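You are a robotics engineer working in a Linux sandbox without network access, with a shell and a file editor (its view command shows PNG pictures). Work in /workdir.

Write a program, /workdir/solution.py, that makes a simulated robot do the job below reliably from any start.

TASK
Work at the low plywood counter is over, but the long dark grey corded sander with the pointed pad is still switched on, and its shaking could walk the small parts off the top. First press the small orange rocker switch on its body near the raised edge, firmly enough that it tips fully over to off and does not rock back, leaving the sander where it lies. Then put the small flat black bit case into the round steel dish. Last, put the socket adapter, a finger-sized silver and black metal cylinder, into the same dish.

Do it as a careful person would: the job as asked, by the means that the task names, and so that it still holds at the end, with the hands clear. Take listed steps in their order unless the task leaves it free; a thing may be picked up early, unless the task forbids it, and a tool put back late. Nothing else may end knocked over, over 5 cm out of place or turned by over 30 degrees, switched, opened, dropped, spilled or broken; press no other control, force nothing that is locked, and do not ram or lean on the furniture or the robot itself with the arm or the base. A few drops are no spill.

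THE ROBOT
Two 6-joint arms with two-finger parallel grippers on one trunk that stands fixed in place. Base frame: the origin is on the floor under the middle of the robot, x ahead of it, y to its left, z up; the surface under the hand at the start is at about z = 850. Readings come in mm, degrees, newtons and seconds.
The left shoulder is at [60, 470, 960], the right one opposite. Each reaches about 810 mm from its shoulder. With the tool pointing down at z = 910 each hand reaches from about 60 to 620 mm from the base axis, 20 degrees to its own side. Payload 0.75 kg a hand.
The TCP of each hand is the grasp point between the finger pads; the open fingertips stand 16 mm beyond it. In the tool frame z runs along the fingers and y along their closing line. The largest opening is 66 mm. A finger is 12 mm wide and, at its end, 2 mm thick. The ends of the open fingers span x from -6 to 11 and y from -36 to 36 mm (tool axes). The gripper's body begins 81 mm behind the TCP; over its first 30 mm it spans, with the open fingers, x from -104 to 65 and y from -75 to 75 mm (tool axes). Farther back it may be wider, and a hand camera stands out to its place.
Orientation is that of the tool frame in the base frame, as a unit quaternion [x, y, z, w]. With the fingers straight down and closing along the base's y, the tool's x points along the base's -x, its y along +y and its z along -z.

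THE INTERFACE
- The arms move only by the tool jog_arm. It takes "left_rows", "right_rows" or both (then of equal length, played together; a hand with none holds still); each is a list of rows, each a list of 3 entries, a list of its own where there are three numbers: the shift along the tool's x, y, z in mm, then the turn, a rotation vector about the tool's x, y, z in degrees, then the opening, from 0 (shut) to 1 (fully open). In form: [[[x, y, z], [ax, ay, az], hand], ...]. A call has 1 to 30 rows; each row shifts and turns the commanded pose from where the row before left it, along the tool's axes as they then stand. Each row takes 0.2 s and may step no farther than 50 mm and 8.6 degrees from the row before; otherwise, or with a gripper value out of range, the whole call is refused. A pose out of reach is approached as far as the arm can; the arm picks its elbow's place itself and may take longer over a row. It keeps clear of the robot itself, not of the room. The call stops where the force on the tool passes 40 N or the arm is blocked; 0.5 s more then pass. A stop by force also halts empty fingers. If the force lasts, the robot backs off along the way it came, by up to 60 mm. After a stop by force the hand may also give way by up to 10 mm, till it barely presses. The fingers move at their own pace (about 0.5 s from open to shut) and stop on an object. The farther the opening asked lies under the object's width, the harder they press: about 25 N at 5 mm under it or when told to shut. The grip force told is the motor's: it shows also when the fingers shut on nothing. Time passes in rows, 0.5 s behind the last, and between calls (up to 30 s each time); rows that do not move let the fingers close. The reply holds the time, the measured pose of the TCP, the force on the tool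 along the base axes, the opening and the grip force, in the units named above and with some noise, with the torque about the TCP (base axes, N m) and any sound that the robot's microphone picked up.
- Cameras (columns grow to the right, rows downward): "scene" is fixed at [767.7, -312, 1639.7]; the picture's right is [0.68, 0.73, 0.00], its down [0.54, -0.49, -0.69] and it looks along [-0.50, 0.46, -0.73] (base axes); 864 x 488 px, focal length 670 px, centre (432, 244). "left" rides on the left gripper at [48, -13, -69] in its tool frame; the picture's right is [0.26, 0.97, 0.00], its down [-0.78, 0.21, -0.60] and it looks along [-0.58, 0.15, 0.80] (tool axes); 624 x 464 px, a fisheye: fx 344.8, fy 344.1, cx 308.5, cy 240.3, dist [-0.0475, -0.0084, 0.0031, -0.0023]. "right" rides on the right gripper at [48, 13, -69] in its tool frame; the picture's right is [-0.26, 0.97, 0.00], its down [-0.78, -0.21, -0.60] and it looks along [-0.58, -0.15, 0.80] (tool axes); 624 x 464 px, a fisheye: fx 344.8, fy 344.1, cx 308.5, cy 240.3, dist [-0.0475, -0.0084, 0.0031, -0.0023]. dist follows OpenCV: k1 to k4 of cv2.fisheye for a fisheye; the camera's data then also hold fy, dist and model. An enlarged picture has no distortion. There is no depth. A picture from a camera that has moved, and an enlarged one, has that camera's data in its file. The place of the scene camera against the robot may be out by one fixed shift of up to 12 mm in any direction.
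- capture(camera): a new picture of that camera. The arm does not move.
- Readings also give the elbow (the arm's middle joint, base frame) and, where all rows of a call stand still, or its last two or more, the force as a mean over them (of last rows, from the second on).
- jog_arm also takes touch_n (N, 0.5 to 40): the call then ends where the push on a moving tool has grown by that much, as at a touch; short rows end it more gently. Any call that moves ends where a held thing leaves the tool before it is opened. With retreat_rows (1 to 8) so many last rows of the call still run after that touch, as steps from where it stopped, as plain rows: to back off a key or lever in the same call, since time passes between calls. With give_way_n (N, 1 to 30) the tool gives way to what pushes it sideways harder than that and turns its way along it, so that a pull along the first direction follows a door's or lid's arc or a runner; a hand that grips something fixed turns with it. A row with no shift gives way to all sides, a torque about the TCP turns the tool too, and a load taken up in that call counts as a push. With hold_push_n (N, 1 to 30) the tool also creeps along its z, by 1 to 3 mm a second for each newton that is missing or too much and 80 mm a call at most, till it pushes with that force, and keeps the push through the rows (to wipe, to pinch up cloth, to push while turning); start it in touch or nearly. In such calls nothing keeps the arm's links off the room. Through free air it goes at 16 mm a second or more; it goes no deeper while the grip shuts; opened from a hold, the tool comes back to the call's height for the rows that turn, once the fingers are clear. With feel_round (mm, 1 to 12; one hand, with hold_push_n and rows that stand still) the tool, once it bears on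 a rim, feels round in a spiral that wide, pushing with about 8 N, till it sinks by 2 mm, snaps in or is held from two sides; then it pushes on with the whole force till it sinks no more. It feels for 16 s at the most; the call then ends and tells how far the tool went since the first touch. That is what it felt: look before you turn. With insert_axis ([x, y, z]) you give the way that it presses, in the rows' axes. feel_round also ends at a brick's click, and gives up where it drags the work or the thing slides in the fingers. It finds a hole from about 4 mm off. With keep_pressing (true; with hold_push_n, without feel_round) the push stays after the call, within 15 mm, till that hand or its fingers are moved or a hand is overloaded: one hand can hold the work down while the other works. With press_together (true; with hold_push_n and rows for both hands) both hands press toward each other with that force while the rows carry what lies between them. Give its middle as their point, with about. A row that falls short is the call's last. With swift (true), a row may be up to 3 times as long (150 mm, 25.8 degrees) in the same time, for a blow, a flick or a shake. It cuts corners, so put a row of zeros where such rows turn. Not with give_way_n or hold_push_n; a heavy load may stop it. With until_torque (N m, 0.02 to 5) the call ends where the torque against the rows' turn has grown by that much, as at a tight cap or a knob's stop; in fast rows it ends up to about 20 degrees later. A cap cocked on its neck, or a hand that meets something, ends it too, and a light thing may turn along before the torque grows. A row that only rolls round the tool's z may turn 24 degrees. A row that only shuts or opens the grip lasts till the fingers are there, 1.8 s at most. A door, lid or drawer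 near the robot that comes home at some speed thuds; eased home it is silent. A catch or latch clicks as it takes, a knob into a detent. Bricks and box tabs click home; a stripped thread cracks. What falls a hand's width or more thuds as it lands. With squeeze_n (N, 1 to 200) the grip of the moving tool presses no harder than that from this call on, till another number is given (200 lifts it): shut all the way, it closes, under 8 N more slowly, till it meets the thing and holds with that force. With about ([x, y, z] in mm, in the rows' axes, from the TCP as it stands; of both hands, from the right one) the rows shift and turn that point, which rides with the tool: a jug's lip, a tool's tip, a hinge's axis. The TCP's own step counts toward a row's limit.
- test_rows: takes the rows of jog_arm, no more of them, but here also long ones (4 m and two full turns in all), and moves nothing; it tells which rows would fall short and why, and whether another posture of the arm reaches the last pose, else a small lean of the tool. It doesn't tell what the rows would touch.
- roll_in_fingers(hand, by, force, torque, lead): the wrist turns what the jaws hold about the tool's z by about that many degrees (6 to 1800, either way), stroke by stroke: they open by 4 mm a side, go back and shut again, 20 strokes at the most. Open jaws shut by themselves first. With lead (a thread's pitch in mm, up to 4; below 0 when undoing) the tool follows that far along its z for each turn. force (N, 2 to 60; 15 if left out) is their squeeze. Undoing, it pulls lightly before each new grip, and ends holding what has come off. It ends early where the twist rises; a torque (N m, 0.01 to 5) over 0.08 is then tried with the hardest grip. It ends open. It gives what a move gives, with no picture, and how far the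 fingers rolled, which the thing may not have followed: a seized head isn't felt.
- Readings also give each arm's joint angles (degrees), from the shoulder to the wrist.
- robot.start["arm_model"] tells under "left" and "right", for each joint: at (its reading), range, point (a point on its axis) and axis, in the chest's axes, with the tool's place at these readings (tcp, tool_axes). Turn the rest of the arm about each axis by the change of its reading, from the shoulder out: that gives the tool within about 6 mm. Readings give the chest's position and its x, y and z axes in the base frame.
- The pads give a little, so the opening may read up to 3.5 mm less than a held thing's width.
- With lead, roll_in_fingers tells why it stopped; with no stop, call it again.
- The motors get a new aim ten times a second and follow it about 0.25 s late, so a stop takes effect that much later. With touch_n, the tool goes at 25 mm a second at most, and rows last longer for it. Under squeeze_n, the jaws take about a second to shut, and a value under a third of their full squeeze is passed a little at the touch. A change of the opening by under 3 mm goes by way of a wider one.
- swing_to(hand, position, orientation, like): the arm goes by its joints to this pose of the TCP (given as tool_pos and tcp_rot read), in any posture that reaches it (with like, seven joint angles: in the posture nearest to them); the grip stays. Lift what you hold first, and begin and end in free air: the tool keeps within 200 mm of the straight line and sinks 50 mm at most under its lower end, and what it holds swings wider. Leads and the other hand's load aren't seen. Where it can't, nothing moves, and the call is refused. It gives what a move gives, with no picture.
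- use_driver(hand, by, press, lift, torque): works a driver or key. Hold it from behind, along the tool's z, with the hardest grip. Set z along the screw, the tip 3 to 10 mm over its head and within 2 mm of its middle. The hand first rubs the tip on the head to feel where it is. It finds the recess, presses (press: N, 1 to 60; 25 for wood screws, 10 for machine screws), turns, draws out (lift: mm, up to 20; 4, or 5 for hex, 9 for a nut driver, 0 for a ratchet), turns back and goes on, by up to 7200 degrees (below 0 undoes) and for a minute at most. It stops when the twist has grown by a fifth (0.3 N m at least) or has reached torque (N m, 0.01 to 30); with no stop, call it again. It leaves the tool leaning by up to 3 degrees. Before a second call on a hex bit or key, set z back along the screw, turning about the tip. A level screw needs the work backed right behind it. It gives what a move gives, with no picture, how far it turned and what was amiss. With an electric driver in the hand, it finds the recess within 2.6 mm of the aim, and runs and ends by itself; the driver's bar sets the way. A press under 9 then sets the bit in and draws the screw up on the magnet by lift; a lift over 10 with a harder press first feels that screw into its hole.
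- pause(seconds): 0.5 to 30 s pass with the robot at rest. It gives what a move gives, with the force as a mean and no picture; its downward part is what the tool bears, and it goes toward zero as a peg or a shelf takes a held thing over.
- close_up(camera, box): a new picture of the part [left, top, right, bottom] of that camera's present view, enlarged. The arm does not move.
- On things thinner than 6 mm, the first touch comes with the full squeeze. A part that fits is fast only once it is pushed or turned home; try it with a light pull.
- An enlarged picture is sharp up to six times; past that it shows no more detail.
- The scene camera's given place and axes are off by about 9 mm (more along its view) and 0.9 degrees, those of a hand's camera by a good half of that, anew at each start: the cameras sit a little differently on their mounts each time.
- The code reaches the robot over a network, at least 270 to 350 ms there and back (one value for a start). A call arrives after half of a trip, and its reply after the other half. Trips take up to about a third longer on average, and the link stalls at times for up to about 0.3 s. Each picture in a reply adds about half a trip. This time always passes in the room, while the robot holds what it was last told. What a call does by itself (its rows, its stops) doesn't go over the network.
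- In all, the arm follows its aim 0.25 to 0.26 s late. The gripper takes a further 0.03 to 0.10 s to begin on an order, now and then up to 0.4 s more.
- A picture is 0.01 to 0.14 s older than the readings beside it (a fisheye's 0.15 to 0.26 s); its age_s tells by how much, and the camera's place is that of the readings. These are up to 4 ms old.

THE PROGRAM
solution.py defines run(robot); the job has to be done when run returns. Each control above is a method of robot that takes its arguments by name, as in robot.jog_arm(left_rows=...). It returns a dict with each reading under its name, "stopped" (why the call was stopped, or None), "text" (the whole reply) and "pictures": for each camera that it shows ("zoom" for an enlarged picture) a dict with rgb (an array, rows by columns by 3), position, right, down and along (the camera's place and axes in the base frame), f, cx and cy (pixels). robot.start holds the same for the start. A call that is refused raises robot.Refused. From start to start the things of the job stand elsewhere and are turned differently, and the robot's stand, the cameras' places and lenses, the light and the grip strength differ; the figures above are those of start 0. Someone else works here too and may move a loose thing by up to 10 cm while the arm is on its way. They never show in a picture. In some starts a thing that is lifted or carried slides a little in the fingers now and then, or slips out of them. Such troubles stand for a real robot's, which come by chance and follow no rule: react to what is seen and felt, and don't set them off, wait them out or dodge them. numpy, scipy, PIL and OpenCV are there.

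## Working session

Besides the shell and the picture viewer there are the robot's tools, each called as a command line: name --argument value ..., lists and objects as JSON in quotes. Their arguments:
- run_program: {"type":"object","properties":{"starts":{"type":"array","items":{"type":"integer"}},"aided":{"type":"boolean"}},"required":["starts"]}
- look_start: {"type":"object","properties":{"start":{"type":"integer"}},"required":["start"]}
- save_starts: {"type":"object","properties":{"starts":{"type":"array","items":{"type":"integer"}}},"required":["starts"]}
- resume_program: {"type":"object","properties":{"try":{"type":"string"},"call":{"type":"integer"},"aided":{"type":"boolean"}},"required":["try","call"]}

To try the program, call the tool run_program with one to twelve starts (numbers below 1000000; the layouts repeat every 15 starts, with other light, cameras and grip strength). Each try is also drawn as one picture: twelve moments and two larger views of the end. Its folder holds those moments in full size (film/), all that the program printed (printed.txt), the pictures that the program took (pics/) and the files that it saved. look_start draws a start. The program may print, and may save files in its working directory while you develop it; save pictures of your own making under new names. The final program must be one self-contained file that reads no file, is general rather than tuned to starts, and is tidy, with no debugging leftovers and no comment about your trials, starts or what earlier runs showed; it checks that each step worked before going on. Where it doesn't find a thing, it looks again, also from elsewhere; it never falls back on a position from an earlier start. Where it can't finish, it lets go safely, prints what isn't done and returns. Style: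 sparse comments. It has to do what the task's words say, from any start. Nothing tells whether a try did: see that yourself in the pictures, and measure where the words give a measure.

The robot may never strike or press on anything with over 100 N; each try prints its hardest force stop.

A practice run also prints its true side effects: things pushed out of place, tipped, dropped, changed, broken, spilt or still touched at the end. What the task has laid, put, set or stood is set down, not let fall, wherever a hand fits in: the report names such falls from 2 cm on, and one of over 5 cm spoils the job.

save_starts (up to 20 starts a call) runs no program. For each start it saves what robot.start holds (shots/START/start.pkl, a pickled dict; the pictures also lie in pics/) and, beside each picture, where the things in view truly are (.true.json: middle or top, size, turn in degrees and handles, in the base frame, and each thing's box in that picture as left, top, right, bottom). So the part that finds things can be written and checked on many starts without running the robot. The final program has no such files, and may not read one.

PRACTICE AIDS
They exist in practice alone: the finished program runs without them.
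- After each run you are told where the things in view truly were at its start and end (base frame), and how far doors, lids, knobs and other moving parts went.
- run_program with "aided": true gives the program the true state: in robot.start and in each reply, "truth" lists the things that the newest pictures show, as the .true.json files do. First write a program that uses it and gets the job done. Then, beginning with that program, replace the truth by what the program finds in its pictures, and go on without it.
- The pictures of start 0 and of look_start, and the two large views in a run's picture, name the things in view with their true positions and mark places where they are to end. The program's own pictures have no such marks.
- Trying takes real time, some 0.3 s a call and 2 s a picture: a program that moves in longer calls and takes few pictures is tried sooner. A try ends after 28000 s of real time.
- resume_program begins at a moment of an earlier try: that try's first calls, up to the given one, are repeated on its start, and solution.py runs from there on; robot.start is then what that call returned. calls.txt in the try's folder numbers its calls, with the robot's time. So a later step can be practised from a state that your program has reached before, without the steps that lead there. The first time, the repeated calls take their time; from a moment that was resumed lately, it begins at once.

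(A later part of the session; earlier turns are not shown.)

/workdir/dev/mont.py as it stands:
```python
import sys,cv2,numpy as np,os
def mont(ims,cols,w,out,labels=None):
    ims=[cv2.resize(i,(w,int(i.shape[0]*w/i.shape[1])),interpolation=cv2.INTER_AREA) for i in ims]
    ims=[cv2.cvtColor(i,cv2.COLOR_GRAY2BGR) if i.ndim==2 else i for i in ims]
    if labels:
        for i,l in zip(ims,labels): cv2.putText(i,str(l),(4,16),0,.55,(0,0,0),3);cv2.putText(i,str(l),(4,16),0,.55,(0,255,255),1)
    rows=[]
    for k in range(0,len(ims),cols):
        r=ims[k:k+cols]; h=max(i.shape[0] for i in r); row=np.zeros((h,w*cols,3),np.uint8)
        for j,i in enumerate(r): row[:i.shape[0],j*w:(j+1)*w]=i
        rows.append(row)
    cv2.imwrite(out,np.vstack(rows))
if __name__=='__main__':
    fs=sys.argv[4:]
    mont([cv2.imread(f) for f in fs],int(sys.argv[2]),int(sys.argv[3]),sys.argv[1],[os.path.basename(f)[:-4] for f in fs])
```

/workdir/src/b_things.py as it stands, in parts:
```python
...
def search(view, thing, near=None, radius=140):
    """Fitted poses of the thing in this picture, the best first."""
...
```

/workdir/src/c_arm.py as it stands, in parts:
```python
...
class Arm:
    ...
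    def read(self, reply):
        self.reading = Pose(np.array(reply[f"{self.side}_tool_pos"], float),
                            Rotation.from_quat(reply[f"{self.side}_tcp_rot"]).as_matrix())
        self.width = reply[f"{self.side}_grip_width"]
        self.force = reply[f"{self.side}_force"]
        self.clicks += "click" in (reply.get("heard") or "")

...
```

run_program --starts '[34,32,35,36,37,38,39,41,42,43,44,46]' --aided true

```text
start 34: the program ran to its end; ended at 205 s after 122 calls; force stops 0; side effects: none; picture: runs/015_start34/film.png
truly, at the start (base frame, mm): detail sander switch middle [531.0, 220.0, 899.0], turned to 30.0 degrees (shut 0.0, open 30.0); bit case middle [552.0, -104.0, 858.0], turned -138.0 degrees; steel parts dish middle [350.0, 92.0, 871.0], turned -155.0 degrees; socket adapter middle [320.0, -158.0, 861.0], turned -75.0 degrees; digital level power button middle [527.0, -323.0, 906.0], slid to -0.0 (shut 0.0, open 4.0)
truly, at the end (base frame, mm): detail sander switch middle [533.0, 220.0, 894.0], turned to -0.0 degrees (shut 0.0, open 30.0); bit case middle [338.0, 102.0, 872.0], turned -118.0 degrees; steel parts dish middle [350.0, 92.0, 871.0], turned -156.0 degrees; socket adapter middle [376.0, 80.0, 874.0], turned -120.0 degrees; pine cleat first screw middle [520.0, -675.0, 900.0], slid to 0.0 (shut 0.0, open 20.0); digital level middle [527.0, -400.0, 875.0], turned -90.0 degrees; digital level power button middle [527.0, -323.0, 906.0], slid to -0.0 (shut 0.0, open 4.0); pine cleat middle [520.0, -710.0, 869.0], turned -90.0 degrees; detail sander middle [500.0, 215.0, 883.0], turned -90.0 degrees; laser measure measure button middle [602.0, -336.0, 884.0], slid to -0.0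 (shut 0.0, open 4.0); laser measure middle [602.0, -350.0, 864.0], turned -90.0 degrees; laser measure power button middle [602.0, -312.0, 884.0], slid to -0.0 (shut 0.0, open 4.0); old batten middle [610.0, -710.0, 869.0], turned -90.0 degrees
truly, parts that move: detail sander switch turns from 0 (shut) to 30 (open) degrees: 30 at the start, -0 to 30 on the way, -0 at the end; digital level power button slides from 0 (shut) to 4 (open) mm: -0 at the start, -0 to -0 on the way, -0 at the end; laser measure measure button slides from 0 (shut) to 4 (open) mm: -0 at the start, -0 to -0 on the way, -0 at the end; laser measure power button slides from 0 (shut) to 4 (open) mm: -0 at the start, -0 to -0 on the way, -0 at the end; moisture meter power button slides from 0 (shut) to 4 (open) mm: -0 at the start, -0 to -0 on the way, -0 at the end; screw gun trigger slides from 0 (shut) to 7 (open) mm: -0 at the start, -0 to -0 on the way, -0 at the end; cordless drill direction switch slides from -4 (shut) to 4 (open) mm: 0 at the start, 0 to 0 on the way, 0 at the end; pine cleat first screw slides from 0 (shut) to 20 (open) mm: 0 at the start, 0 to 0 on the way, 0 at the end
Setback: the right arm was stopped in row 7 (right hand): the held thing left the tool; the commanded pose is now the measured one
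Done.

start 32: the program ran to its end; ended at 176 s after 105 calls; force stops 0; side effects: none; picture: runs/015_start32/film.png
truly, at the start (base frame, mm): detail sander switch middle [530.0, 270.0, 899.0], turned to 30.0 degrees (shut 0.0, open 30.0); bit case middle [546.0, 58.0, 858.0], turned -180.0 degrees; steel parts dish middle [337.0, 171.0, 871.0], turned -40.0 degrees; socket adapter middle [406.0, -20.0, 861.0], turned -15.0 degrees; detail sander middle [500.0, 265.0, 883.0], turned -90.0 degrees; pine cleat first screw middle [520.0, -625.0, 900.0], slid to 0.0 (shut 0.0, open 20.0); digital level middle [495.0, -311.0, 875.0], turned -90.0 degrees; digital level power button middle [495.0, -234.0, 906.0], slid to -0.0 (shut 0.0, open 4.0); pine cleat middle [520.0, -660.0, 869.0], turned -90.0 degrees
truly, at the end (base frame, mm): detail sander switch middle [533.0, 270.0, 894.0], turned to 0.1 degrees (shut 0.0, open 30.0); bit case middle [322.0, 179.0, 872.0], turned 68.0 degrees; steel parts dish middle [337.0, 171.0, 871.0], turned -39.0 degrees; socket adapter middle [370.0, 159.0, 874.0], turned -109.0 degrees; pine cleat first screw middle [520.0, -625.0, 900.0], slid to 0.0 (shut 0.0, open 20.0); pine cleat middle [520.0, -660.0, 869.0], turned -90.0 degrees; pine cleat second screw middle [520.0, -695.0, 900.0], slid to 0.0 (shut 0.0, open 20.0); digital level middle [495.0, -311.0, 875.0], turned -90.0 degrees; detail sander middle [500.0, 265.0, 883.0], turned -90.0 degrees; digital level power button middle [495.0, -234.0, 906.0], slid to -0.0 (shut 0.0, open 4.0); old batten middle [610.0, -660.0, 869.0], turned -90.0 degrees; laser measure middle [570.0, -260.0, 864.0], turned -90.0 degrees; laser measure measure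 button middle [570.0, -246.0, 884.0], slid to -0.0 (shut 0.0, open 4.0); laser measure power button middle [570.0, -222.0, 884.0], slid to -0.0 (shut 0.0, open 4.0)
truly, parts that move: detail sander switch turns from 0 (shut) to 30 (open) degrees: 30 at the start, 0.1 to 30 on the way, 0.1 at the end; pine cleat first screw slides from 0 (shut) to 20 (open) mm: 0 at the start, 0 to 0 on the way, 0 at the end; digital level power button slides from 0 (shut) to 4 (open) mm: -0 at the start, -0 to -0 on the way, -0 at the end; laser measure power button slides from 0 (shut) to 4 (open) mm: -0 at the start, -0 to -0 on the way, -0 at the end; pine cleat second screw slides from 0 (shut) to 20 (open) mm: 0 at the start, 0 to 0 on the way, 0 at the end; laser measure measure button slides from 0 (shut) to 4 (open) mm: -0 at the start, -0 to -0 on the way, -0 at the end; moisture meter power button slides from 0 (shut) to 4 (open) mm: -0 at the start, -0 to -0 on the way, -0 at the end; screw gun direction switch slides from -4 (shut) to 4 (open) mm: 0 at the start, 0 to 0 on the way, 0 at the end
Done.

start 35: the program ran to its end; ended at 250 s after 158 calls; force stops 0; side effects: none; picture: runs/015_start35/film.png
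truly, at the start (base frame, mm): detail sander switch middle [530.0, 170.0, 899.0], turned to 30.0 degrees (shut 0.0, open 30.0); bit case middle [440.0, -68.0, 858.0], turned 24.0 degrees; steel parts dish middle [276.0, 43.0, 871.0], turned -56.0 degrees; socket adapter middle [219.0, -298.0, 861.0], turned -118.0 degrees; detail sander middle [500.0, 165.0, 883.0], turned -90.0 degrees; digital level power button middle [495.0, -441.0, 906.0], slid to -0.0 (shut 0.0, open 4.0)
truly, at the end (base frame, mm): detail sander switch middle [533.0, 170.0, 894.0], turned to -0.0 degrees (shut 0.0, open 30.0); bit case middle [257.0, 50.0, 872.0], turned 66.0 degrees; steel parts dish middle [276.0, 43.0, 871.0], turned -56.0 degrees; socket adapter middle [302.0, 32.0, 874.0], turned -113.0 degrees; digital level power button middle [495.0, -441.0, 906.0], slid to -0.0 (shut 0.0, open 4.0); digital level middle [495.0, -518.0, 875.0], turned -90.0 degrees; laser measure measure button middle [570.0, -454.0, 884.0], slid to -0.0 (shut 0.0, open 4.0); laser measure power button middle [570.0, -430.0, 884.0], slid to -0.0 (shut 0.0, open 4.0); laser measure middle [570.0, -468.0, 864.0], turned -90.0 degrees; pine cleat middle [520.0, -760.0, 869.0], turned -90.0 degrees; moisture meter power button middle [650.0, -426.0, 882.0], slid to -0.0 (shut 0.0, open 4.0); moisture meter middle [650.0, -474.0, 863.0], turned -90.0 degrees; detail sander middle [500.0, 165.0, 883.0], turned -90.0 degrees; old batten middle [610.0, -760.0, 869.0], turned -90.0 degrees
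truly, parts that move: detail sander switch turns from 0 (shut) to 30 (open) degrees: 30 at the start, -0 to 30 on the way, -0 at the end; digital level power button slides from 0 (shut) to 4 (open) mm: -0 at the start, -0 to -0 on the way, -0 at the end; moisture meter power button slides from 0 (shut) to 4 (open) mm: -0 at the start, -0 to -0 on the way, -0 at the end; laser measure power button slides from 0 (shut) to 4 (open) mm: -0 at the start, -0 to -0 on the way, -0 at the end; laser measure measure button slides from 0 (shut) to 4 (open) mm: -0 at the start, -0 to -0 on the way, -0 at the end
Setback: the socket adapter is not in the fingers
Setback: the right arm was stopped in row 13 (right hand): the held thing left the tool; the commanded pose is now the measured one
Setback: the socket adapter is not in the fingers
Done.

start 36: the program ran to its end; ended at 179 s after 118 calls; force stops 0; side effects: none; picture: runs/015_start36/film.png
truly, at the start (base frame, mm): detail sander switch middle [530.0, 270.0, 899.0], turned to 30.0 degrees (shut 0.0, open 30.0); bit case middle [452.0, 36.0, 858.0], turned 127.0 degrees; steel parts dish middle [300.0, 329.0, 871.0], turned 121.0 degrees; socket adapter middle [268.0, 115.0, 861.0], turned -15.0 degrees; detail sander middle [500.0, 265.0, 883.0], turned -90.0 degrees; pine cleat first screw middle [520.0, -625.0, 900.0], slid to 0.0 (shut 0.0, open 20.0); digital level middle [495.0, -269.0, 875.0], turned -90.0 degrees; pine cleat middle [520.0, -660.0, 869.0], turned -90.0 degrees; digital level power button middle [495.0, -192.0, 906.0], slid to -0.0 (shut 0.0, open 4.0)
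truly, at the end (base frame, mm): detail sander switch middle [533.0, 270.0, 894.0], turned to -0.0 degrees (shut 0.0, open 30.0); bit case middle [284.0, 335.0, 872.0], turned 67.0 degrees; steel parts dish middle [299.0, 330.0, 871.0], turned 121.0 degrees; socket adapter middle [325.0, 318.0, 874.0], turned -114.0 degrees; pine cleat first screw middle [520.0, -625.0, 900.0], slid to 0.0 (shut 0.0, open 20.0); pine cleat middle [520.0, -660.0, 869.0], turned -90.0 degrees; pine cleat second screw middle [520.0, -695.0, 900.0], slid to 0.0 (shut 0.0, open 20.0); detail sander middle [500.0, 265.0, 883.0], turned -90.0 degrees; digital level middle [495.0, -269.0, 875.0], turned -90.0 degrees; old batten middle [610.0, -660.0, 869.0], turned -90.0 degrees; digital level power button middle [495.0, -192.0, 906.0], slid to -0.0 (shut 0.0, open 4.0)
truly, parts that move: detail sander switch turns from 0 (shut) to 30 (open) degrees: 30 at the start, -0 to 30 on the way, -0 at the end; pine cleat first screw slides from 0 (shut) to 20 (open) mm: 0 at the start, 0 to 0 on the way, 0 at the end; digital level power button slides from 0 (shut) to 4 (open) mm: -0 at the start, -0 to -0 on the way, -0 at the end; moisture meter power button slides from 0 (shut) to 4 (open) mm: -0 at the start, -0 to -0 on the way, -0 at the end; laser measure power button slides from 0 (shut) to 4 (open) mm: -0 at the start, -0 to -0 on the way, -0 at the end; laser measure measure button slides from 0 (shut) to 4 (open) mm: -0 at the start, -0 to -0 on the way, -0 at the end; pine cleat second screw slides from 0 (shut) to 20 (open) mm: 0 at the start, 0 to 0 on the way, 0 at the end
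Setback: the switch did not tip over
Done.

start 37: the program ran to its end; ended at 268 s after 148 calls; force stops 0; side effects: none; picture: runs/015_start37/film.png
truly, at the start (base frame, mm): detail sander switch middle [580.0, 220.0, 899.0], turned to 30.0 degrees (shut 0.0, open 30.0); bit case middle [528.0, -136.0, 858.0], turned 175.0 degrees; steel parts dish middle [356.0, 193.0, 871.0], turned -27.0 degrees; socket adapter middle [277.0, -40.0, 861.0], turned -149.0 degrees; detail sander middle [550.0, 215.0, 883.0], turned -90.0 degrees; digital level power button middle [592.0, -323.0, 906.0], slid to -0.0 (shut 0.0, open 4.0)
truly, at the end (base frame, mm): detail sander switch middle [583.0, 220.0, 894.0], turned to -0.0 degrees (shut 0.0, open 30.0); bit case middle [342.0, 196.0, 872.0], turned -114.0 degrees; steel parts dish middle [356.0, 193.0, 871.0], turned -27.0 degrees; socket adapter middle [388.0, 178.0, 874.0], turned 68.0 degrees; pine cleat first screw middle [570.0, -675.0, 900.0], slid to 0.0 (shut 0.0, open 20.0); digital level middle [592.0, -400.0, 875.0], turned -90.0 degrees; pine cleat middle [570.0, -710.0, 869.0], turned -90.0 degrees; pine cleat second screw middle [570.0, -745.0, 900.0], slid to 0.0 (shut 0.0, open 20.0); digital level power button middle [592.0, -323.0, 906.0], slid to -0.0 (shut 0.0, open 4.0); detail sander middle [550.0, 215.0, 883.0], turned -90.0 degrees
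truly, parts that move: detail sander switch turns from 0 (shut) to 30 (open) degrees: 30 at the start, -0 to 30 on the way, -0 at the end; digital level power button slides from 0 (shut) to 4 (open) mm: -0 at the start, -0 to -0 on the way, -0 at the end; pine cleat first screw slides from 0 (shut) to 20 (open) mm: 0 at the start, 0 to 0 on the way, 0 at the end; pine cleat second screw slides from 0 (shut) to 20 (open) mm: 0 at the start, 0 to 0 on the way, 0 at the end; laser measure measure button slides from 0 (shut) to 4 (open) mm: -0 at the start, -0 to -0 on the way, -0 at the end; laser measure power button slides from 0 (shut) to 4 (open) mm: -0 at the start, -0 to -0 on the way, -0 at the end; moisture meter power button slides from 0 (shut) to 4 (open) mm: -0 at the start, -0 to -0 on the way, -0 at the end; screw gun direction switch slides from -4 (shut) to 4 (open) mm: 0 at the start, 0 to 0 on the way, 0 at the end
Setback: the right arm was stopped in row 7 (right hand): the held thing left the tool; the commanded pose is now the measured one
Done.

start 38: the program ran to its end; ended at 205 s after 124 calls; force stops 0; side effects: none; picture: runs/015_start38/film.png
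truly, at the start (base frame, mm): detail sander switch middle [531.0, 170.0, 899.0], turned to 30.0 degrees (shut 0.0, open 30.0); bit case middle [526.0, -60.0, 858.0], turned -96.0 degrees; steel parts dish middle [306.0, 57.0, 871.0], turned 63.0 degrees; socket adapter middle [346.0, -235.0, 861.0], turned -24.0 degrees; digital level power button middle [550.0, -373.0, 906.0], slid to -0.0 (shut 0.0, open 4.0); detail sander middle [500.0, 165.0, 883.0], turned -90.0 degrees
truly, at the end (base frame, mm): detail sander switch middle [533.0, 170.0, 894.0], turned to -0.0 degrees (shut 0.0, open 30.0); bit case middle [292.0, 67.0, 872.0], turned -113.0 degrees; steel parts dish middle [306.0, 57.0, 871.0], turned 63.0 degrees; socket adapter middle [331.0, 45.0, 874.0], turned 69.0 degrees; digital level middle [550.0, -450.0, 875.0], turned -90.0 degrees; pine cleat middle [520.0, -760.0, 869.0], turned -90.0 degrees; laser measure measure button middle [625.0, -386.0, 884.0], slid to -0.0 (shut 0.0, open 4.0); laser measure middle [625.0, -400.0, 864.0], turned -90.0 degrees; old batten middle [610.0, -760.0, 869.0], turned -90.0 degrees; detail sander middle [500.0, 165.0, 883.0], turned -90.0 degrees
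truly, parts that move: detail sander switch turns from 0 (shut) to 30 (open) degrees: 30 at the start, -0 to 30 on the way, -0 at the end; digital level power button slides from 0 (shut) to 4 (open) mm: -0 at the start, -0 to -0 on the way, -0 at the end; laser measure measure button slides from 0 (shut) to 4 (open) mm: -0 at the start, -0 to -0 on the way, -0 at the end; laser measure power button slides from 0 (shut) to 4 (open) mm: -0 at the start, -0 to -0 on the way, -0 at the end; moisture meter power button slides from 0 (shut) to 4 (open) mm: -0 at the start, -0 to -0 on the way, -0 at the end
Setback: the right arm was stopped in row 7 (right hand): the held thing left the tool; the commanded pose is now the measured one
Done.

start 39: the program ran to its end; ended at 173 s after 109 calls; force stops 0; side effects: none; picture: runs/015_start39/film.png
truly, at the start (base frame, mm): detail sander switch middle [530.0, 220.0, 899.0], turned to 30.0 degrees (shut 0.0, open 30.0); bit case middle [503.0, -132.0, 858.0], turned 27.0 degrees; steel parts dish middle [348.0, 75.0, 871.0], turned 78.0 degrees; socket adapter middle [304.0, -228.0, 861.0], turned -97.0 degrees; detail sander middle [500.0, 215.0, 883.0], turned -90.0 degrees; digital level power button middle [495.0, -401.0, 906.0], slid to -0.0 (shut 0.0, open 4.0)
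truly, at the end (base frame, mm): detail sander switch middle [533.0, 220.0, 894.0], turned to -0.0 degrees (shut 0.0, open 30.0); bit case middle [332.0, 84.0, 872.0], turned 61.0 degrees; steel parts dish middle [347.0, 76.0, 871.0], turned 78.0 degrees; socket adapter middle [375.0, 60.0, 874.0], turned -119.0 degrees; digital level middle [495.0, -478.0, 875.0], turned -90.0 degrees; digital level power button middle [495.0, -401.0, 906.0], slid to -0.0 (shut 0.0, open 4.0); pine cleat first screw middle [520.0, -675.0, 900.0], slid to 0.0 (shut 0.0, open 20.0); laser measure measure button middle [570.0, -414.0, 884.0], slid to -0.0 (shut 0.0, open 4.0); laser measure middle [570.0, -428.0, 864.0], turned -90.0 degrees; laser measure power button middle [570.0, -390.0, 884.0], slid to -0.0 (shut 0.0, open 4.0); pine cleat middle [520.0, -710.0, 869.0], turned -90.0 degrees; detail sander middle [500.0, 215.0, 883.0], turned -90.0 degrees; moisture meter middle [650.0, -434.0, 863.0], turned -90.0 degrees; moisture meter power button middle [650.0, -386.0, 882.0], slid to -0.0 (shut 0.0, open 4.0); old batten middle [610.0, -710.0, 869.0], turned -90.0 degrees
truly, parts that move: detail sander switch turns from 0 (shut) to 30 (open) degrees: 30 at the start, -0 to 30 on the way, -0 at the end; digital level power button slides from 0 (shut) to 4 (open) mm: -0 at the start, -0 to -0 on the way, -0 at the end; laser measure power button slides from 0 (shut) to 4 (open) mm: -0 at the start, -0 to -0 on the way, -0 at the end; laser measure measure button slides from 0 (shut) to 4 (open) mm: -0 at the start, -0 to -0 on the way, -0 at the end; moisture meter power button slides from 0 (shut) to 4 (open) mm: -0 at the start, -0 to -0 on the way, -0 at the end; screw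 gun direction switch slides from -4 (shut) to 4 (open) mm: 0 at the start, 0 to 0 on the way, 0 at the end; screw gun trigger slides from 0 (shut) to 7 (open) mm: -0 at the start, -0 to -0 on the way, -0 at the end; pine cleat first screw slides from 0 (shut) to 20 (open) mm: 0 at the start, 0 to 0 on the way, 0 at the end
Setback: the bit case has moved
Done.

start 41: the program ran to its end; ended at 184 s after 102 calls; force stops 0; side effects: none; picture: runs/015_start41/film.png
truly, at the start (base frame, mm): detail sander switch middle [530.0, 170.0, 899.0], turned to 30.0 degrees (shut 0.0, open 30.0); bit case middle [427.0, -191.0, 858.0], turned 33.0 degrees; steel parts dish middle [341.0, -11.0, 871.0], turned 45.0 degrees; socket adapter middle [380.0, -282.0, 861.0], turned -48.0 degrees; digital level power button middle [527.0, -373.0, 906.0], slid to -0.0 (shut 0.0, open 4.0); laser measure power button middle [602.0, -362.0, 884.0], slid to -0.0 (shut 0.0, open 4.0); digital level middle [527.0, -450.0, 875.0], turned -90.0 degrees; laser measure measure button middle [602.0, -386.0, 884.0], slid to -0.0 (shut 0.0, open 4.0); laser measure middle [602.0, -400.0, 864.0], turned -90.0 degrees
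truly, at the end (base frame, mm): detail sander switch middle [533.0, 170.0, 894.0], turned to -0.0 degrees (shut 0.0, open 30.0); bit case middle [329.0, -23.0, 872.0], turned 126.0 degrees; steel parts dish middle [337.0, -14.0, 871.0], turned 45.0 degrees; socket adapter middle [363.0, 9.0, 874.0], turned 130.0 degrees; digital level middle [527.0, -450.0, 875.0], turned -90.0 degrees; digital level power button middle [527.0, -373.0, 906.0], slid to -0.0 (shut 0.0, open 4.0); pine cleat middle [520.0, -760.0, 869.0], turned -90.0 degrees; laser measure measure button middle [602.0, -386.0, 884.0], slid to -0.0 (shut 0.0, open 4.0); laser measure middle [602.0, -400.0, 864.0], turned -90.0 degrees; laser measure power button middle [602.0, -362.0, 884.0], slid to -0.0 (shut 0.0, open 4.0); old batten middle [610.0, -760.0, 869.0], turned -90.0 degrees; detail sander middle [500.0, 165.0, 883.0], turned -90.0 degrees; moisture meter middle [682.0, -406.0, 863.0], turned -90.0 degrees
truly, parts that move: detail sander switch turns from 0 (shut) to 30 (open) degrees: 30 at the start, -0 to 30 on the way, -0 at the end; digital level power button slides from 0 (shut) to 4 (open) mm: -0 at the start, -0 to -0 on the way, -0 at the end; laser measure power button slides from 0 (shut) to 4 (open) mm: -0 at the start, -0 to -0 on the way, -0 at the end; laser measure measure button slides from 0 (shut) to 4 (open) mm: -0 at the start, -0 to -0 on the way, -0 at the end; pine cleat first screw slides from 0 (shut) to 20 (open) mm: 0 at the start, 0 to 0 on the way, 0 at the end; pine cleat second screw slides from 0 (shut) to 20 (open) mm: 0 at the start, 0 to 0 on the way, 0 at the end; moisture meter power button slides from 0 (shut) to 4 (open) mm: -0 at the start, -0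 to -0 on the way, -0 at the end; screw gun direction switch slides from -4 (shut) to 4 (open) mm: 0 at the start, 0 to 0 on the way, 0 at the end
Done.

start 42: the program ran to its end; ended at 161 s after 103 calls; force stops 0; side effects: none; picture: runs/015_start42/film.png
truly, at the start (base frame, mm): detail sander switch middle [530.0, 220.0, 899.0], turned to 30.0 degrees (shut 0.0, open 30.0); bit case middle [401.0, -176.0, 858.0], turned 21.0 degrees; steel parts dish middle [331.0, 93.0, 871.0], turned -160.0 degrees; socket adapter middle [249.0, -189.0, 861.0], turned 98.0 degrees; digital level power button middle [495.0, -375.0, 906.0], slid to -0.0 (shut 0.0, open 4.0)
truly, at the end (base frame, mm): detail sander switch middle [533.0, 220.0, 894.0], turned to -0.0 degrees (shut 0.0, open 30.0); bit case middle [313.0, 101.0, 872.0], turned 59.0 degrees; steel parts dish middle [331.0, 93.0, 871.0], turned -160.0 degrees; socket adapter middle [353.0, 74.0, 874.0], turned 63.0 degrees; digital level middle [495.0, -452.0, 875.0], turned -90.0 degrees; digital level power button middle [495.0, -375.0, 906.0], slid to -0.0 (shut 0.0, open 4.0); pine cleat first screw middle [520.0, -675.0, 900.0], slid to 0.0 (shut 0.0, open 20.0); laser measure measure button middle [570.0, -388.0, 884.0], slid to -0.0 (shut 0.0, open 4.0); pine cleat middle [520.0, -710.0, 869.0], turned -90.0 degrees; laser measure middle [570.0, -402.0, 864.0], turned -90.0 degrees; laser measure power button middle [570.0, -364.0, 884.0], slid to -0.0 (shut 0.0, open 4.0); detail sander middle [500.0, 215.0, 883.0], turned -90.0 degrees; old batten middle [610.0, -710.0, 869.0], turned -90.0 degrees; moisture meter middle [650.0, -408.0, 863.0], turned -90.0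 degrees; moisture meter power button middle [650.0, -360.0, 882.0], slid to -0.0 (shut 0.0, open 4.0)
truly, parts that move: detail sander switch turns from 0 (shut) to 30 (open) degrees: 30 at the start, -0 to 30 on the way, -0 at the end; digital level power button slides from 0 (shut) to 4 (open) mm: -0 at the start, -0 to -0 on the way, -0 at the end; laser measure measure button slides from 0 (shut) to 4 (open) mm: -0 at the start, -0 to -0 on the way, -0 at the end; laser measure power button slides from 0 (shut) to 4 (open) mm: -0 at the start, -0 to -0 on the way, -0 at the end; moisture meter power button slides from 0 (shut) to 4 (open) mm: -0 at the start, -0 to -0 on the way, -0 at the end; screw gun direction switch slides from -4 (shut) to 4 (open) mm: 0 at the start, 0 to 0 on the way, 0 at the end; pine cleat first screw slides from 0 (shut) to 20 (open) mm: 0 at the start, 0 to 0 on the way, 0 at the end
Done.

start 43: the program ran to its end; ended at 293 s after 179 calls; force stops 0; side effects: none; picture: runs/015_start43/film.png
truly, at the start (base frame, mm): detail sander switch middle [531.0, 270.0, 899.0], turned to 30.0 degrees (shut 0.0, open 30.0); bit case middle [384.0, -147.0, 858.0], turned -147.0 degrees; steel parts dish middle [277.0, 158.0, 871.0], turned 152.0 degrees; socket adapter middle [297.0, -165.0, 861.0], turned -99.0 degrees; detail sander middle [500.0, 265.0, 883.0], turned -90.0 degrees; digital level power button middle [495.0, -349.0, 906.0], slid to -0.0 (shut 0.0, open 4.0)
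truly, at the end (base frame, mm): detail sander switch middle [533.0, 270.0, 894.0], turned to 0.1 degrees (shut 0.0, open 30.0); bit case middle [265.0, 160.0, 872.0], turned -104.0 degrees; steel parts dish middle [277.0, 158.0, 871.0], turned 152.0 degrees; socket adapter middle [309.0, 149.0, 874.0], turned -105.0 degrees; digital level middle [495.0, -426.0, 875.0], turned -90.0 degrees; pine cleat first screw middle [520.0, -625.0, 900.0], slid to 0.0 (shut 0.0, open 20.0); digital level power button middle [495.0, -349.0, 906.0], slid to -0.0 (shut 0.0, open 4.0); pine cleat middle [520.0, -660.0, 869.0], turned -90.0 degrees; pine cleat second screw middle [520.0, -695.0, 900.0], slid to 0.0 (shut 0.0, open 20.0); detail sander middle [500.0, 265.0, 883.0], turned -90.0 degrees; laser measure measure button middle [570.0, -362.0, 884.0], slid to -0.0 (shut 0.0, open 4.0); laser measure middle [570.0, -376.0, 864.0], turned -90.0 degrees; laser measure power button middle [570.0, -338.0, 884.0], slid to -0.0 (shut 0.0, open 4.0); old batten middle [610.0, -660.0, 869.0], turned -90.0 degrees; moisture meter middle [650.0, -383.0, 863.0], turned -90.0 degrees; moisture meter power button middle [650.0, -335.0, 882.0], slid to -0.0 (shut 0.0, open 4.0)
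truly, parts that move: detail sander switch turns from 0 (shut) to 30 (open) degrees: 30 at the start, 0.1 to 30 on the way, 0.1 at the end; digital level power button slides from 0 (shut) to 4 (open) mm: -0 at the start, -0 to -0 on the way, -0 at the end; laser measure measure button slides from 0 (shut) to 4 (open) mm: -0 at the start, -0 to -0 on the way, -0 at the end; moisture meter power button slides from 0 (shut) to 4 (open) mm: -0 at the start, -0 to -0 on the way, -0 at the end; laser measure power button slides from 0 (shut) to 4 (open) mm: -0 at the start, -0 to -0 on the way, -0 at the end; pine cleat first screw slides from 0 (shut) to 20 (open) mm: 0 at the start, 0 to 0 on the way, 0 at the end; pine cleat second screw slides from 0 (shut) to 20 (open) mm: 0 at the start, 0 to 0 on the way, 0 at the end
Setback: the right arm was stopped in row 1 (right hand): the held thing left the tool; the commanded pose is now the measured one
Done.

start 44: the program ran to its end; ended at 171 s after 102 calls; force stops 0; side effects: none; picture: runs/015_start44/film.png
truly, at the start (base frame, mm): detail sander switch middle [580.0, 170.0, 899.0], turned to 30.0 degrees (shut 0.0, open 30.0); bit case middle [400.0, -208.0, 858.0], turned 135.0 degrees; steel parts dish middle [372.0, 101.0, 871.0], turned -160.0 degrees; socket adapter middle [456.0, -93.0, 861.0], turned 39.0 degrees; digital level power button middle [520.0, -373.0, 906.0], slid to -0.0 (shut 0.0, open 4.0)
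truly, at the end (base frame, mm): detail sander switch middle [583.0, 170.0, 894.0], turned to -0.0 degrees (shut 0.0, open 30.0); bit case middle [355.0, 108.0, 872.0], turned -118.0 degrees; steel parts dish middle [370.0, 102.0, 871.0], turned -160.0 degrees; socket adapter middle [392.0, 88.0, 874.0], turned 63.0 degrees; digital level middle [520.0, -450.0, 875.0], turned -90.0 degrees; digital level power button middle [520.0, -373.0, 906.0], slid to -0.0 (shut 0.0, open 4.0); laser measure measure button middle [595.0, -386.0, 884.0], slid to -0.0 (shut 0.0, open 4.0); laser measure middle [595.0, -400.0, 864.0], turned -90.0 degrees; laser measure power button middle [595.0, -362.0, 884.0], slid to -0.0 (shut 0.0, open 4.0); pine cleat middle [570.0, -760.0, 869.0], turned -90.0 degrees; moisture meter middle [675.0, -406.0, 863.0], turned -90.0 degrees; moisture meter power button middle [675.0, -358.0, 882.0], slid to -0.0 (shut 0.0, open 4.0)
truly, parts that move: detail sander switch turns from 0 (shut) to 30 (open) degrees: 30 at the start, -0 to 30 on the way, -0 at the end; digital level power button slides from 0 (shut) to 4 (open) mm: -0 at the start, -0 to -0 on the way, -0 at the end; laser measure measure button slides from 0 (shut) to 4 (open) mm: -0 at the start, -0 to -0 on the way, -0 at the end; laser measure power button slides from 0 (shut) to 4 (open) mm: -0 at the start, -0 to -0 on the way, -0 at the end; moisture meter power button slides from 0 (shut) to 4 (open) mm: -0 at the start, -0 to -0 on the way, -0 at the end
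Done.

start 46: the program ran to its end; ended at 197 s after 116 calls; force stops 0; side effects: none; picture: runs/015_start46/film.png
truly, at the start (base frame, mm): detail sander switch middle [531.0, 220.0, 899.0], turned to 30.0 degrees (shut 0.0, open 30.0); bit case middle [438.0, -104.0, 858.0], turned 165.0 degrees; steel parts dish middle [275.0, 150.0, 871.0], turned 172.0 degrees; socket adapter middle [285.0, -63.0, 861.0], turned -90.0 degrees; detail sander middle [500.0, 215.0, 883.0], turned -90.0 degrees; digital level power button middle [495.0, -275.0, 906.0], slid to -0.0 (shut 0.0, open 4.0); laser measure power button middle [570.0, -264.0, 884.0], slid to -0.0 (shut 0.0, open 4.0); digital level middle [495.0, -352.0, 875.0], turned -90.0 degrees; laser measure measure button middle [570.0, -288.0, 884.0], slid to -0.0 (shut 0.0, open 4.0); laser measure middle [570.0, -302.0, 864.0], turned -90.0 degrees
truly, at the end (base frame, mm): detail sander switch middle [533.0, 220.0, 894.0], turned to -0.0 degrees (shut 0.0, open 30.0); bit case middle [261.0, 154.0, 872.0], turned -110.0 degrees; steel parts dish middle [275.0, 150.0, 871.0], turned 172.0 degrees; socket adapter middle [304.0, 140.0, 874.0], turned -110.0 degrees; pine cleat first screw middle [520.0, -675.0, 900.0], slid to 0.0 (shut 0.0, open 20.0); digital level middle [495.0, -352.0, 875.0], turned -90.0 degrees; pine cleat middle [520.0, -710.0, 869.0], turned -90.0 degrees; digital level power button middle [495.0, -275.0, 906.0], slid to -0.0 (shut 0.0, open 4.0); detail sander middle [500.0, 215.0, 883.0], turned -90.0 degrees; laser measure measure button middle [570.0, -288.0, 884.0], slid to -0.0 (shut 0.0, open 4.0); laser measure middle [570.0, -302.0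, 864.0], turned -90.0 degrees; old batten middle [610.0, -710.0, 869.0], turned -90.0 degrees; laser measure power button middle [570.0, -264.0, 884.0], slid to -0.0 (shut 0.0, open 4.0)
truly, parts that move: detail sander switch turns from 0 (shut) to 30 (open) degrees: 30 at the start, -0 to 30 on the way, -0 at the end; digital level power button slides from 0 (shut) to 4 (open) mm: -0 at the start, -0 to -0 on the way, -0 at the end; laser measure power button slides from 0 (shut) to 4 (open) mm: -0 at the start, -0 to -0 on the way, -0 at the end; laser measure measure button slides from 0 (shut) to 4 (open) mm: -0 at the start, -0 to -0 on the way, -0 at the end; moisture meter power button slides from 0 (shut) to 4 (open) mm: -0 at the start, -0 to -0 on the way, -0 at the end; screw gun direction switch slides from -4 (shut) to 4 (open) mm: 0 at the start, 0 to 0 on the way, 0 at the end; screw gun trigger slides from 0 (shut) to 7 (open) mm: -0 at the start, -0 to -0 on the way, -0 at the end; pine cleat first screw slides from 0 (shut) to 20 (open) mm: 0 at the start, 0 to 0 on the way, 0 at the end
Setback: the socket adapter has moved
Done.
```

```bash
cd /workdir && awk '($1>=8 && $1<=40)' runs/015_start36/trace.txt | dev/f; grep '# mount' runs/015_start36/trace.txt | head -4 | dev/f; echo; grep -E -B4 -A1 'SETBACK' runs/015_start35/trace.txt | grep -v mount| dev/f | cut -c1-100; echo;  grep -E -B7 -A1 'SETBACK' runs/015_start43/trace.txt | grep -v mount| dev/f | cut -c1-100
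```

```text
8 # mount left [-5.5 3. 5.4] 0.99
9 # rocker 41.0 [517.8 275. 879.6] 1.0
10 l tip [529.6 276.1 930.7] e [ 0.6 0.6 -1.2] F [ 3. -2. 6.] w 0.0 
11 # rocker 41.0 [519.7 275.2 888.6] 0.94
11 # tilt left [ 1.5 -3.1 0. ] [523.2 275.4 888.1]
12 l tip [535. 276.5 923.2] e [0.3 0.2 0.5] F [-16. 7. -3.] w 0.0 
13 # rocker 41.0 [526.1 274.8 885. ] 0.93
14 l tip [535.6 275.6 907.6] e [0.4 1. 0.3] F [ 4. -2. 7.] w 0.0 
15 l tip [537.9 275.9 901.1] e [ 0.3 -0.3 0.5] F [ 4. -0. 6.] w 0.0 
16 EVENT click None
16 l tip [539.9 276. 899.4] e [-1.1 -1.1 -0.4] F [-16. 7. -0.] w 0.0 
17 l tip [541.7 276.2 897.5] e [-0.8 -0.1 0.5] F [-17. 6. 0.] w 0.0 
18 l tip [543.2 276.3 895.4] e [ 0.7 -1. 3.3] F [-19. 6. 3.] w 0.0 
19 TRUE detail sander [501.0, 265.0, 884.0] -90.0 1
19 l tip [544.4 276.5 893. ] e [ 1. -1.2 5.6] F [-9. 1. 10.] w 0.0 
20 TRUE detail sander [500.0, 265.0, 883.0] -90.0 0
20 l tip [535. 276.5 923.2] e [ -0.4 2.9 -10.9] F [-1. 2. -8.] w 0.0 
21 l tip [535. 276.5 923.2] e [-0.6 -0.7 0.2] F [-1. 1. -9.] w 0.0 
22 # rocker 41.0 [526.5 274.5 881.1] 0.9
22 # rocker 11.0 [522.8 274.2 888.8] 0.92
22 # SETBACK the switch did not tip over
23 l tip [534.4 275.9 958.6] e [ 0.1 -0.5 1.2] F [-1. 0. -9.] w 0.0 
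24 l tip [ 460.1 266. 1012.4] e [0.6 1.3 0.3] F [-0. 2. -9.] w 65.9 
25 # mount left [-4.9 3. 5.4] 0.74
25 # sight sander [499.6 268.8 882.5] -84.9 0.83 0.84 [ 3.1 1.2 -0. ]
26 # rocker 41.0 [523.9 278.6 883.4] 0.85
27 l tip [ 508.6 277.3 1000.9] e [-2.2 -0.4 0.9] F [ 19. -10. 6.] w 65.9 
28 # mount left [-5.7 3.1 5.5] 0.99
29 # rocker 41.0 [529.8 274.2 874.1] 1.0
30 l tip [541.5 275.2 925.2] e [ 1.9 -0.4 0.8] F [-2. 0. 4.] w 0.0 
31 # rocker 41.0 [529. 274. 877.6] 1.0
31 # tilt left [ 1.5 -3.7 -0. ] [529.6 273.8 877.5]
32 l tip [541.4 274.8 912.6] e [-0.3 1.1 -1.7] F [ 3. -2. 6.] w 0.0 
33 # rocker 41.0 [528.3 274.3 880.2] 0.93
34 l tip [537.8 275.1 902.8] e [-0.2 0.1 0.1] F [ 8. -3. 4.] w 0.0 
35 l tip [540.1 275.3 896.3] e [-0.6 -0.9 1.5] F [ 1. -0. 8.] w 0.0 
36 TRUE detail sander [500.0, 265.0, 884.0] -90.0 0
36 l tip [542.1 275.5 894.6] e [ 0.5 -2.1 3.7] F [-20. 7. 5.] w 0.0 
37 TRUE detail sander [502.0, 265.0, 885.0] -90.0 3
37 l tip [543.9 275.7 892.7] e [ 1.3 -1.8 5. ] F [-6. 0. 12.] w 0.0 
38 TRUE detail sander [504.0, 265.0, 887.0] -90.0 7
38 l tip [545.4 275.8 890.5] e [ 2.9 -1.6 6.4] F [-14. 4. 10.] w 0.0 
39 TRUE detail sander [507.0, 266.0, 888.0] -90.0 10
39 l tip [546.6 275.9 888.2] e [ 4.3 -1.1 7.7] F [13. -9. 25.] w 0.0 
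40 TRUE detail sander [500.0, 265.0, 883.0] -90.0 0
40 l tip [541.4 274.8 912.6] e [ -6.3 2.6 -15.1] F [-5. 3. -4.] w 0.0 
5 # mount left [-5.5 2.7 5. ] 0.92
8 # mount left [-5.5 3. 5.4] 0.99
25 # mount left [-4.9 3. 5.4] 0.74
28 # mount left [-5.7 3.1 5.5] 0.99

73 r tip [ 224.9 -297. 854.7] e [-0.9 0.6 -0.1] F [-0. 1. 7.] w 48.1 
74 TRUE socket adapter [219.0, -298.0, 861.0] -118.0 1
75 TRUE socket adapter [223.0, -290.0, 860.0] -111.0 22
75 r tip [ 223.9 -296.6 921.1] e [ 1.3 -0.9 2.9] F [ 1. 1. -9.] w 0.0 
75 # SETBACK the socket adapter is not in the fingers
77 r tip [ 225.2 -297.7 958.6] e [0.3 0.4 0.4] F [ 1. 2. -8.] w 8.1 
--
95 # held [11.8 -0.9 4.1] [ 8.9 -2. 9.8] [10.9 0. 9.4] 0.68 0.61 [-1.3 0.5 -0.8]
96 TRUE socket adapter [232.0, -158.0, 860.0] -124.0 68
96 EVENT thud stopped in row 13 (right hand): the held thing left the tool; the commanded pose is no
96 r tip [308.4 33.6 922.4] e [ -41. -171.1 -13. ] F [ 7. 13. 0.] w 0.0 ['stopped in row 13 (right h
96 # SETBACK the right arm was stopped in row 13 (right hand): the held thing left the tool; the com
98 r tip [ 266.6 -138.7 958.6] e [-0.6 -1.9 8.2] F [ 1. 0. -7.] w 8.1 
--
113 r tip [ 238.3 -157.4 855.5] e [-0.2 0. -0.4] F [2. 1. 5.] w 48.1 
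114 TRUE socket adapter [231.0, -158.0, 860.0] -124.0 68
115 TRUE socket adapter [224.0, -146.0, 860.0] -115.0 158
115 r tip [ 237.6 -157.2 921.5] e [ 0. -0.1 3.2] F [ 2. 1. -8.] w 0.0 
115 # SETBACK the socket adapter is not in the fingers
117 r tip [ 237.4 -157.1 958.6] e [-0.1 -0.3 -0.9] F [ 1. 0. -9.] w 8.1 

38 TRUE bit case [385.0, -148.0, 901.0] -146.0 7
38 r tip [ 386.8 -147.7 919.5] e [ 0.8 -1.7 -0.4] F [ -0. -2. -10.] w 40.5 
39 TRUE bit case [383.0, -144.0, 859.0] -146.0 1
39 # held [ 5.4 3.4 71.2] [21.6 5.1 12.1] [ 5.1 0. 12.1] 0.0 0.94 [-1.2 0.7 1.2]
40 TRUE bit case [383.0, -144.0, 858.0] -146.0 0
40 EVENT None stopped in row 1 (right hand): the held thing left the tool; the commanded pose is now
40 r tip [279.4 11.3 919.7] e [ 112.2 -161. 1.8] F [-6. -5. -4.] w 0.0 ['stopped in row 1 (right han
40 # SETBACK the right arm was stopped in row 1 (right hand): the held thing left the tool; the comm
42 r tip [ 387.5 -148.4 959. ] e [-0.6 -0.7 -0.6] F [-2. -1. -9.] w 8.0 
```

```bash
cd /workdir && cat > dev/sw.py <<'E'
import glob,re,sys,numpy as np
V=lambda s:np.array(s.split(),float)
for d in sorted(glob.glob(sys.argv[1]+'/trace.txt')):
    L=open(d).read().split('\n'); k=[i for i,l in enumerate(L) if 'EVENT click' in l][0]
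    b=[i for i in range(k) if '# rocker' in L[i]]; a=[i for i in range(k,len(L)) if '# rocker' in L[i]][:2]
    P=lambda i:V(re.search(r'\[(.*?)\]',L[i])[1])
    if len(a)<2: a=[k+8]*2; s=''
    else: s=f'on {np.linalg.norm(P(a[0])-P(b[-1])):.1f} off {np.linalg.norm(P(a[1])-P(b[-1])):.1f}'
    seq=[]
    for l in L[b[-1]+1:a[0]]:
        if 'click' in l: seq.append('*')
        if 'TRUE detail' in l and not l.endswith(' 0'): seq.append('T'+l.split()[-1])
        if ' tip ' in l:
            g=re.findall(r'\[(.*?)\]',l); 
            if V(g[1])[2]>-4: seq.append(f'{V(g[1])[2]:.0f}/{V(g[3])[2]:.0f}')
            else: break
    print(d[5:-10].replace('_start','.'),f'dz {P(b[-1])[2]-P(b[-2])[2]:.1f}',s,*seq[1:8])
E
python3 dev/sw.py 'runs/01[345]_*'
```

```text
013.1 dz 0.1 on 7.3 off 0.3 0/7 1/-1 -1/-2 * 0/-0 1/1 -4/-7
013.15 dz 0.6 on 7.3 off 0.5 3/-1 2/-0 0/1 * -3/-3 -0/-1 -3/-7
013.16 dz -0.1 on 7.2 off 0.4 -2/2 -0/-8 2/8 1/1 * -2/-1 0/-2
013.17 dz 0.4 on 7.4 off 0.2 -0/7 -0/0 * -1/-3 1/1 -0/-3 0/-8
013.18 dz 1.3 on 7.7 off 0.6 -1/-0 0/6 1/0 * -1/-1 1/2 -0/10
013.19 dz 1.2 on 7.9 off 0.5 3/-1 3/1 2/1 * -2/-2 -0/0 -3/-7
013.20 dz 0.6 on 8.0 off 1.0 1/4 3/-1 2/1 * -2/6 0/-1 -3/-5
013.21 dz 1.0 on 7.8 off 0.7 0/6 2/5 2/-1 * -3/0 -1/1 -1/-8
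013.22 dz -0.1 on 7.8 off 0.7
013.23 dz 2.8 on 7.4 off 0.2 2/9 1/-1 *
013.25 dz 0.0 on 7.5 off 0.4 3/-6 -1/-2 2/-1 2/1 1/3 * -2/2
013.28 dz 1.2 on 7.3 off 0.2 -0/7 * -0/-3 1/0 4/3 T4 5/8
014.24 dz 2.6 on 8.2 off 1.2 -3/2 -1/-8 5/4 0/-1 * -4/0 -1/-2
014.25 dz -0.4 on 7.1 off 0.5 2/8 2/2 * -3/-0 -1/1 2/7
014.26 dz 0.7 on 7.0 off 0.5 2/0 -2/0 * -1/-1 2/2 2/2
014.27 dz 3.8 on 6.6 off 0.4 -1/6 1/0 -0/-2 * -2/-4 1/1 1/6
014.29 dz 0.2 on 7.6 off 0.4 6/7 2/-2 * -1/1 -1/-2 2/1
014.30 dz 0.2 on 7.1 off 0.2 1/8 0/-0 * -3/-2 -1/-2 1/8
014.31 dz 0.0 on 7.7 off 0.2 0/5 1/4 0/1 * -2/-3 0/5 -2/-7
014.32 dz 0.1 on 8.1 off 0.2 0/5 -0/-4 -0/-0 2/6 -1/3 * -2/8
014.33 dz 0.9 on 6.7 off 1.1 1/4 * -0/6 -1/0 2/-0 T2 4/15
014.34 dz 2.0 on 7.5 off 0.1 4/9 *
014.40 dz 0.6 on 7.0 off 0.9 -2/0 -1/0 1/-3 * 0/6 0/-1 -2/-5
014.55 dz 0.2 on 7.4 off 0.4 -2/-4 2/-3 -0/3 1/8 0/-1 * -2/-1
015.32 dz 0.4 on 7.6 off 0.3 1/7 2/2 * -2/-3 0/4 1/2 -1/-8
015.34 dz 1.4 on 7.6 off 0.5 -1/3 2/-1 1/1 * -1/1 -1/-0 1/-0
015.35 dz 0.6 on 7.3 off 0.3 3/6 2/-1 2/2 * -2/2 0/1
015.36 dz -3.6 on 3.9 off 5.1 0/6 * -0/-0 0/0 3/3 T1 6/10
015.37 dz 0.0 on 7.7 off 0.6
015.38 dz 2.1 on 7.3 off 0.7 0/8 0/-2 2/-1 * -2/-0 -0/-0
015.39 dz 2.0 on 7.4 off 0.3 -0/2 1/1 1/0 * 1/4 -1/3
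015.41 dz 0.2 on 7.6 off 0.3 1/2 -0/1 1/-2 * -2/-3 1/2 -3/-3
015.42 dz 3.5 on 7.6 off 0.8 1/1 0/1 * -2/-1 -0/-4 0/9 -4/-8
015.43 dz 1.4 on 7.5 off 0.2 0/7 -1/-1 1/-1 * -1/1 1/2 -1/-7
015.44 dz 0.1 on 7.4 off 0.2 -1/6 1/-3 1/-2 * -2/7 0/10 -4/-8
015.46 dz -0.3 on 8.0 off 0.3 -3/0 -1/-7 3/6 1/-2 1/0 * -2/4
```

```bash
cd /workdir && python3 dev/show.py 15.36 ':11 rocker' ':13 rocker' ':22 rocker 11' ':9 rocker'
```

```text
4
```

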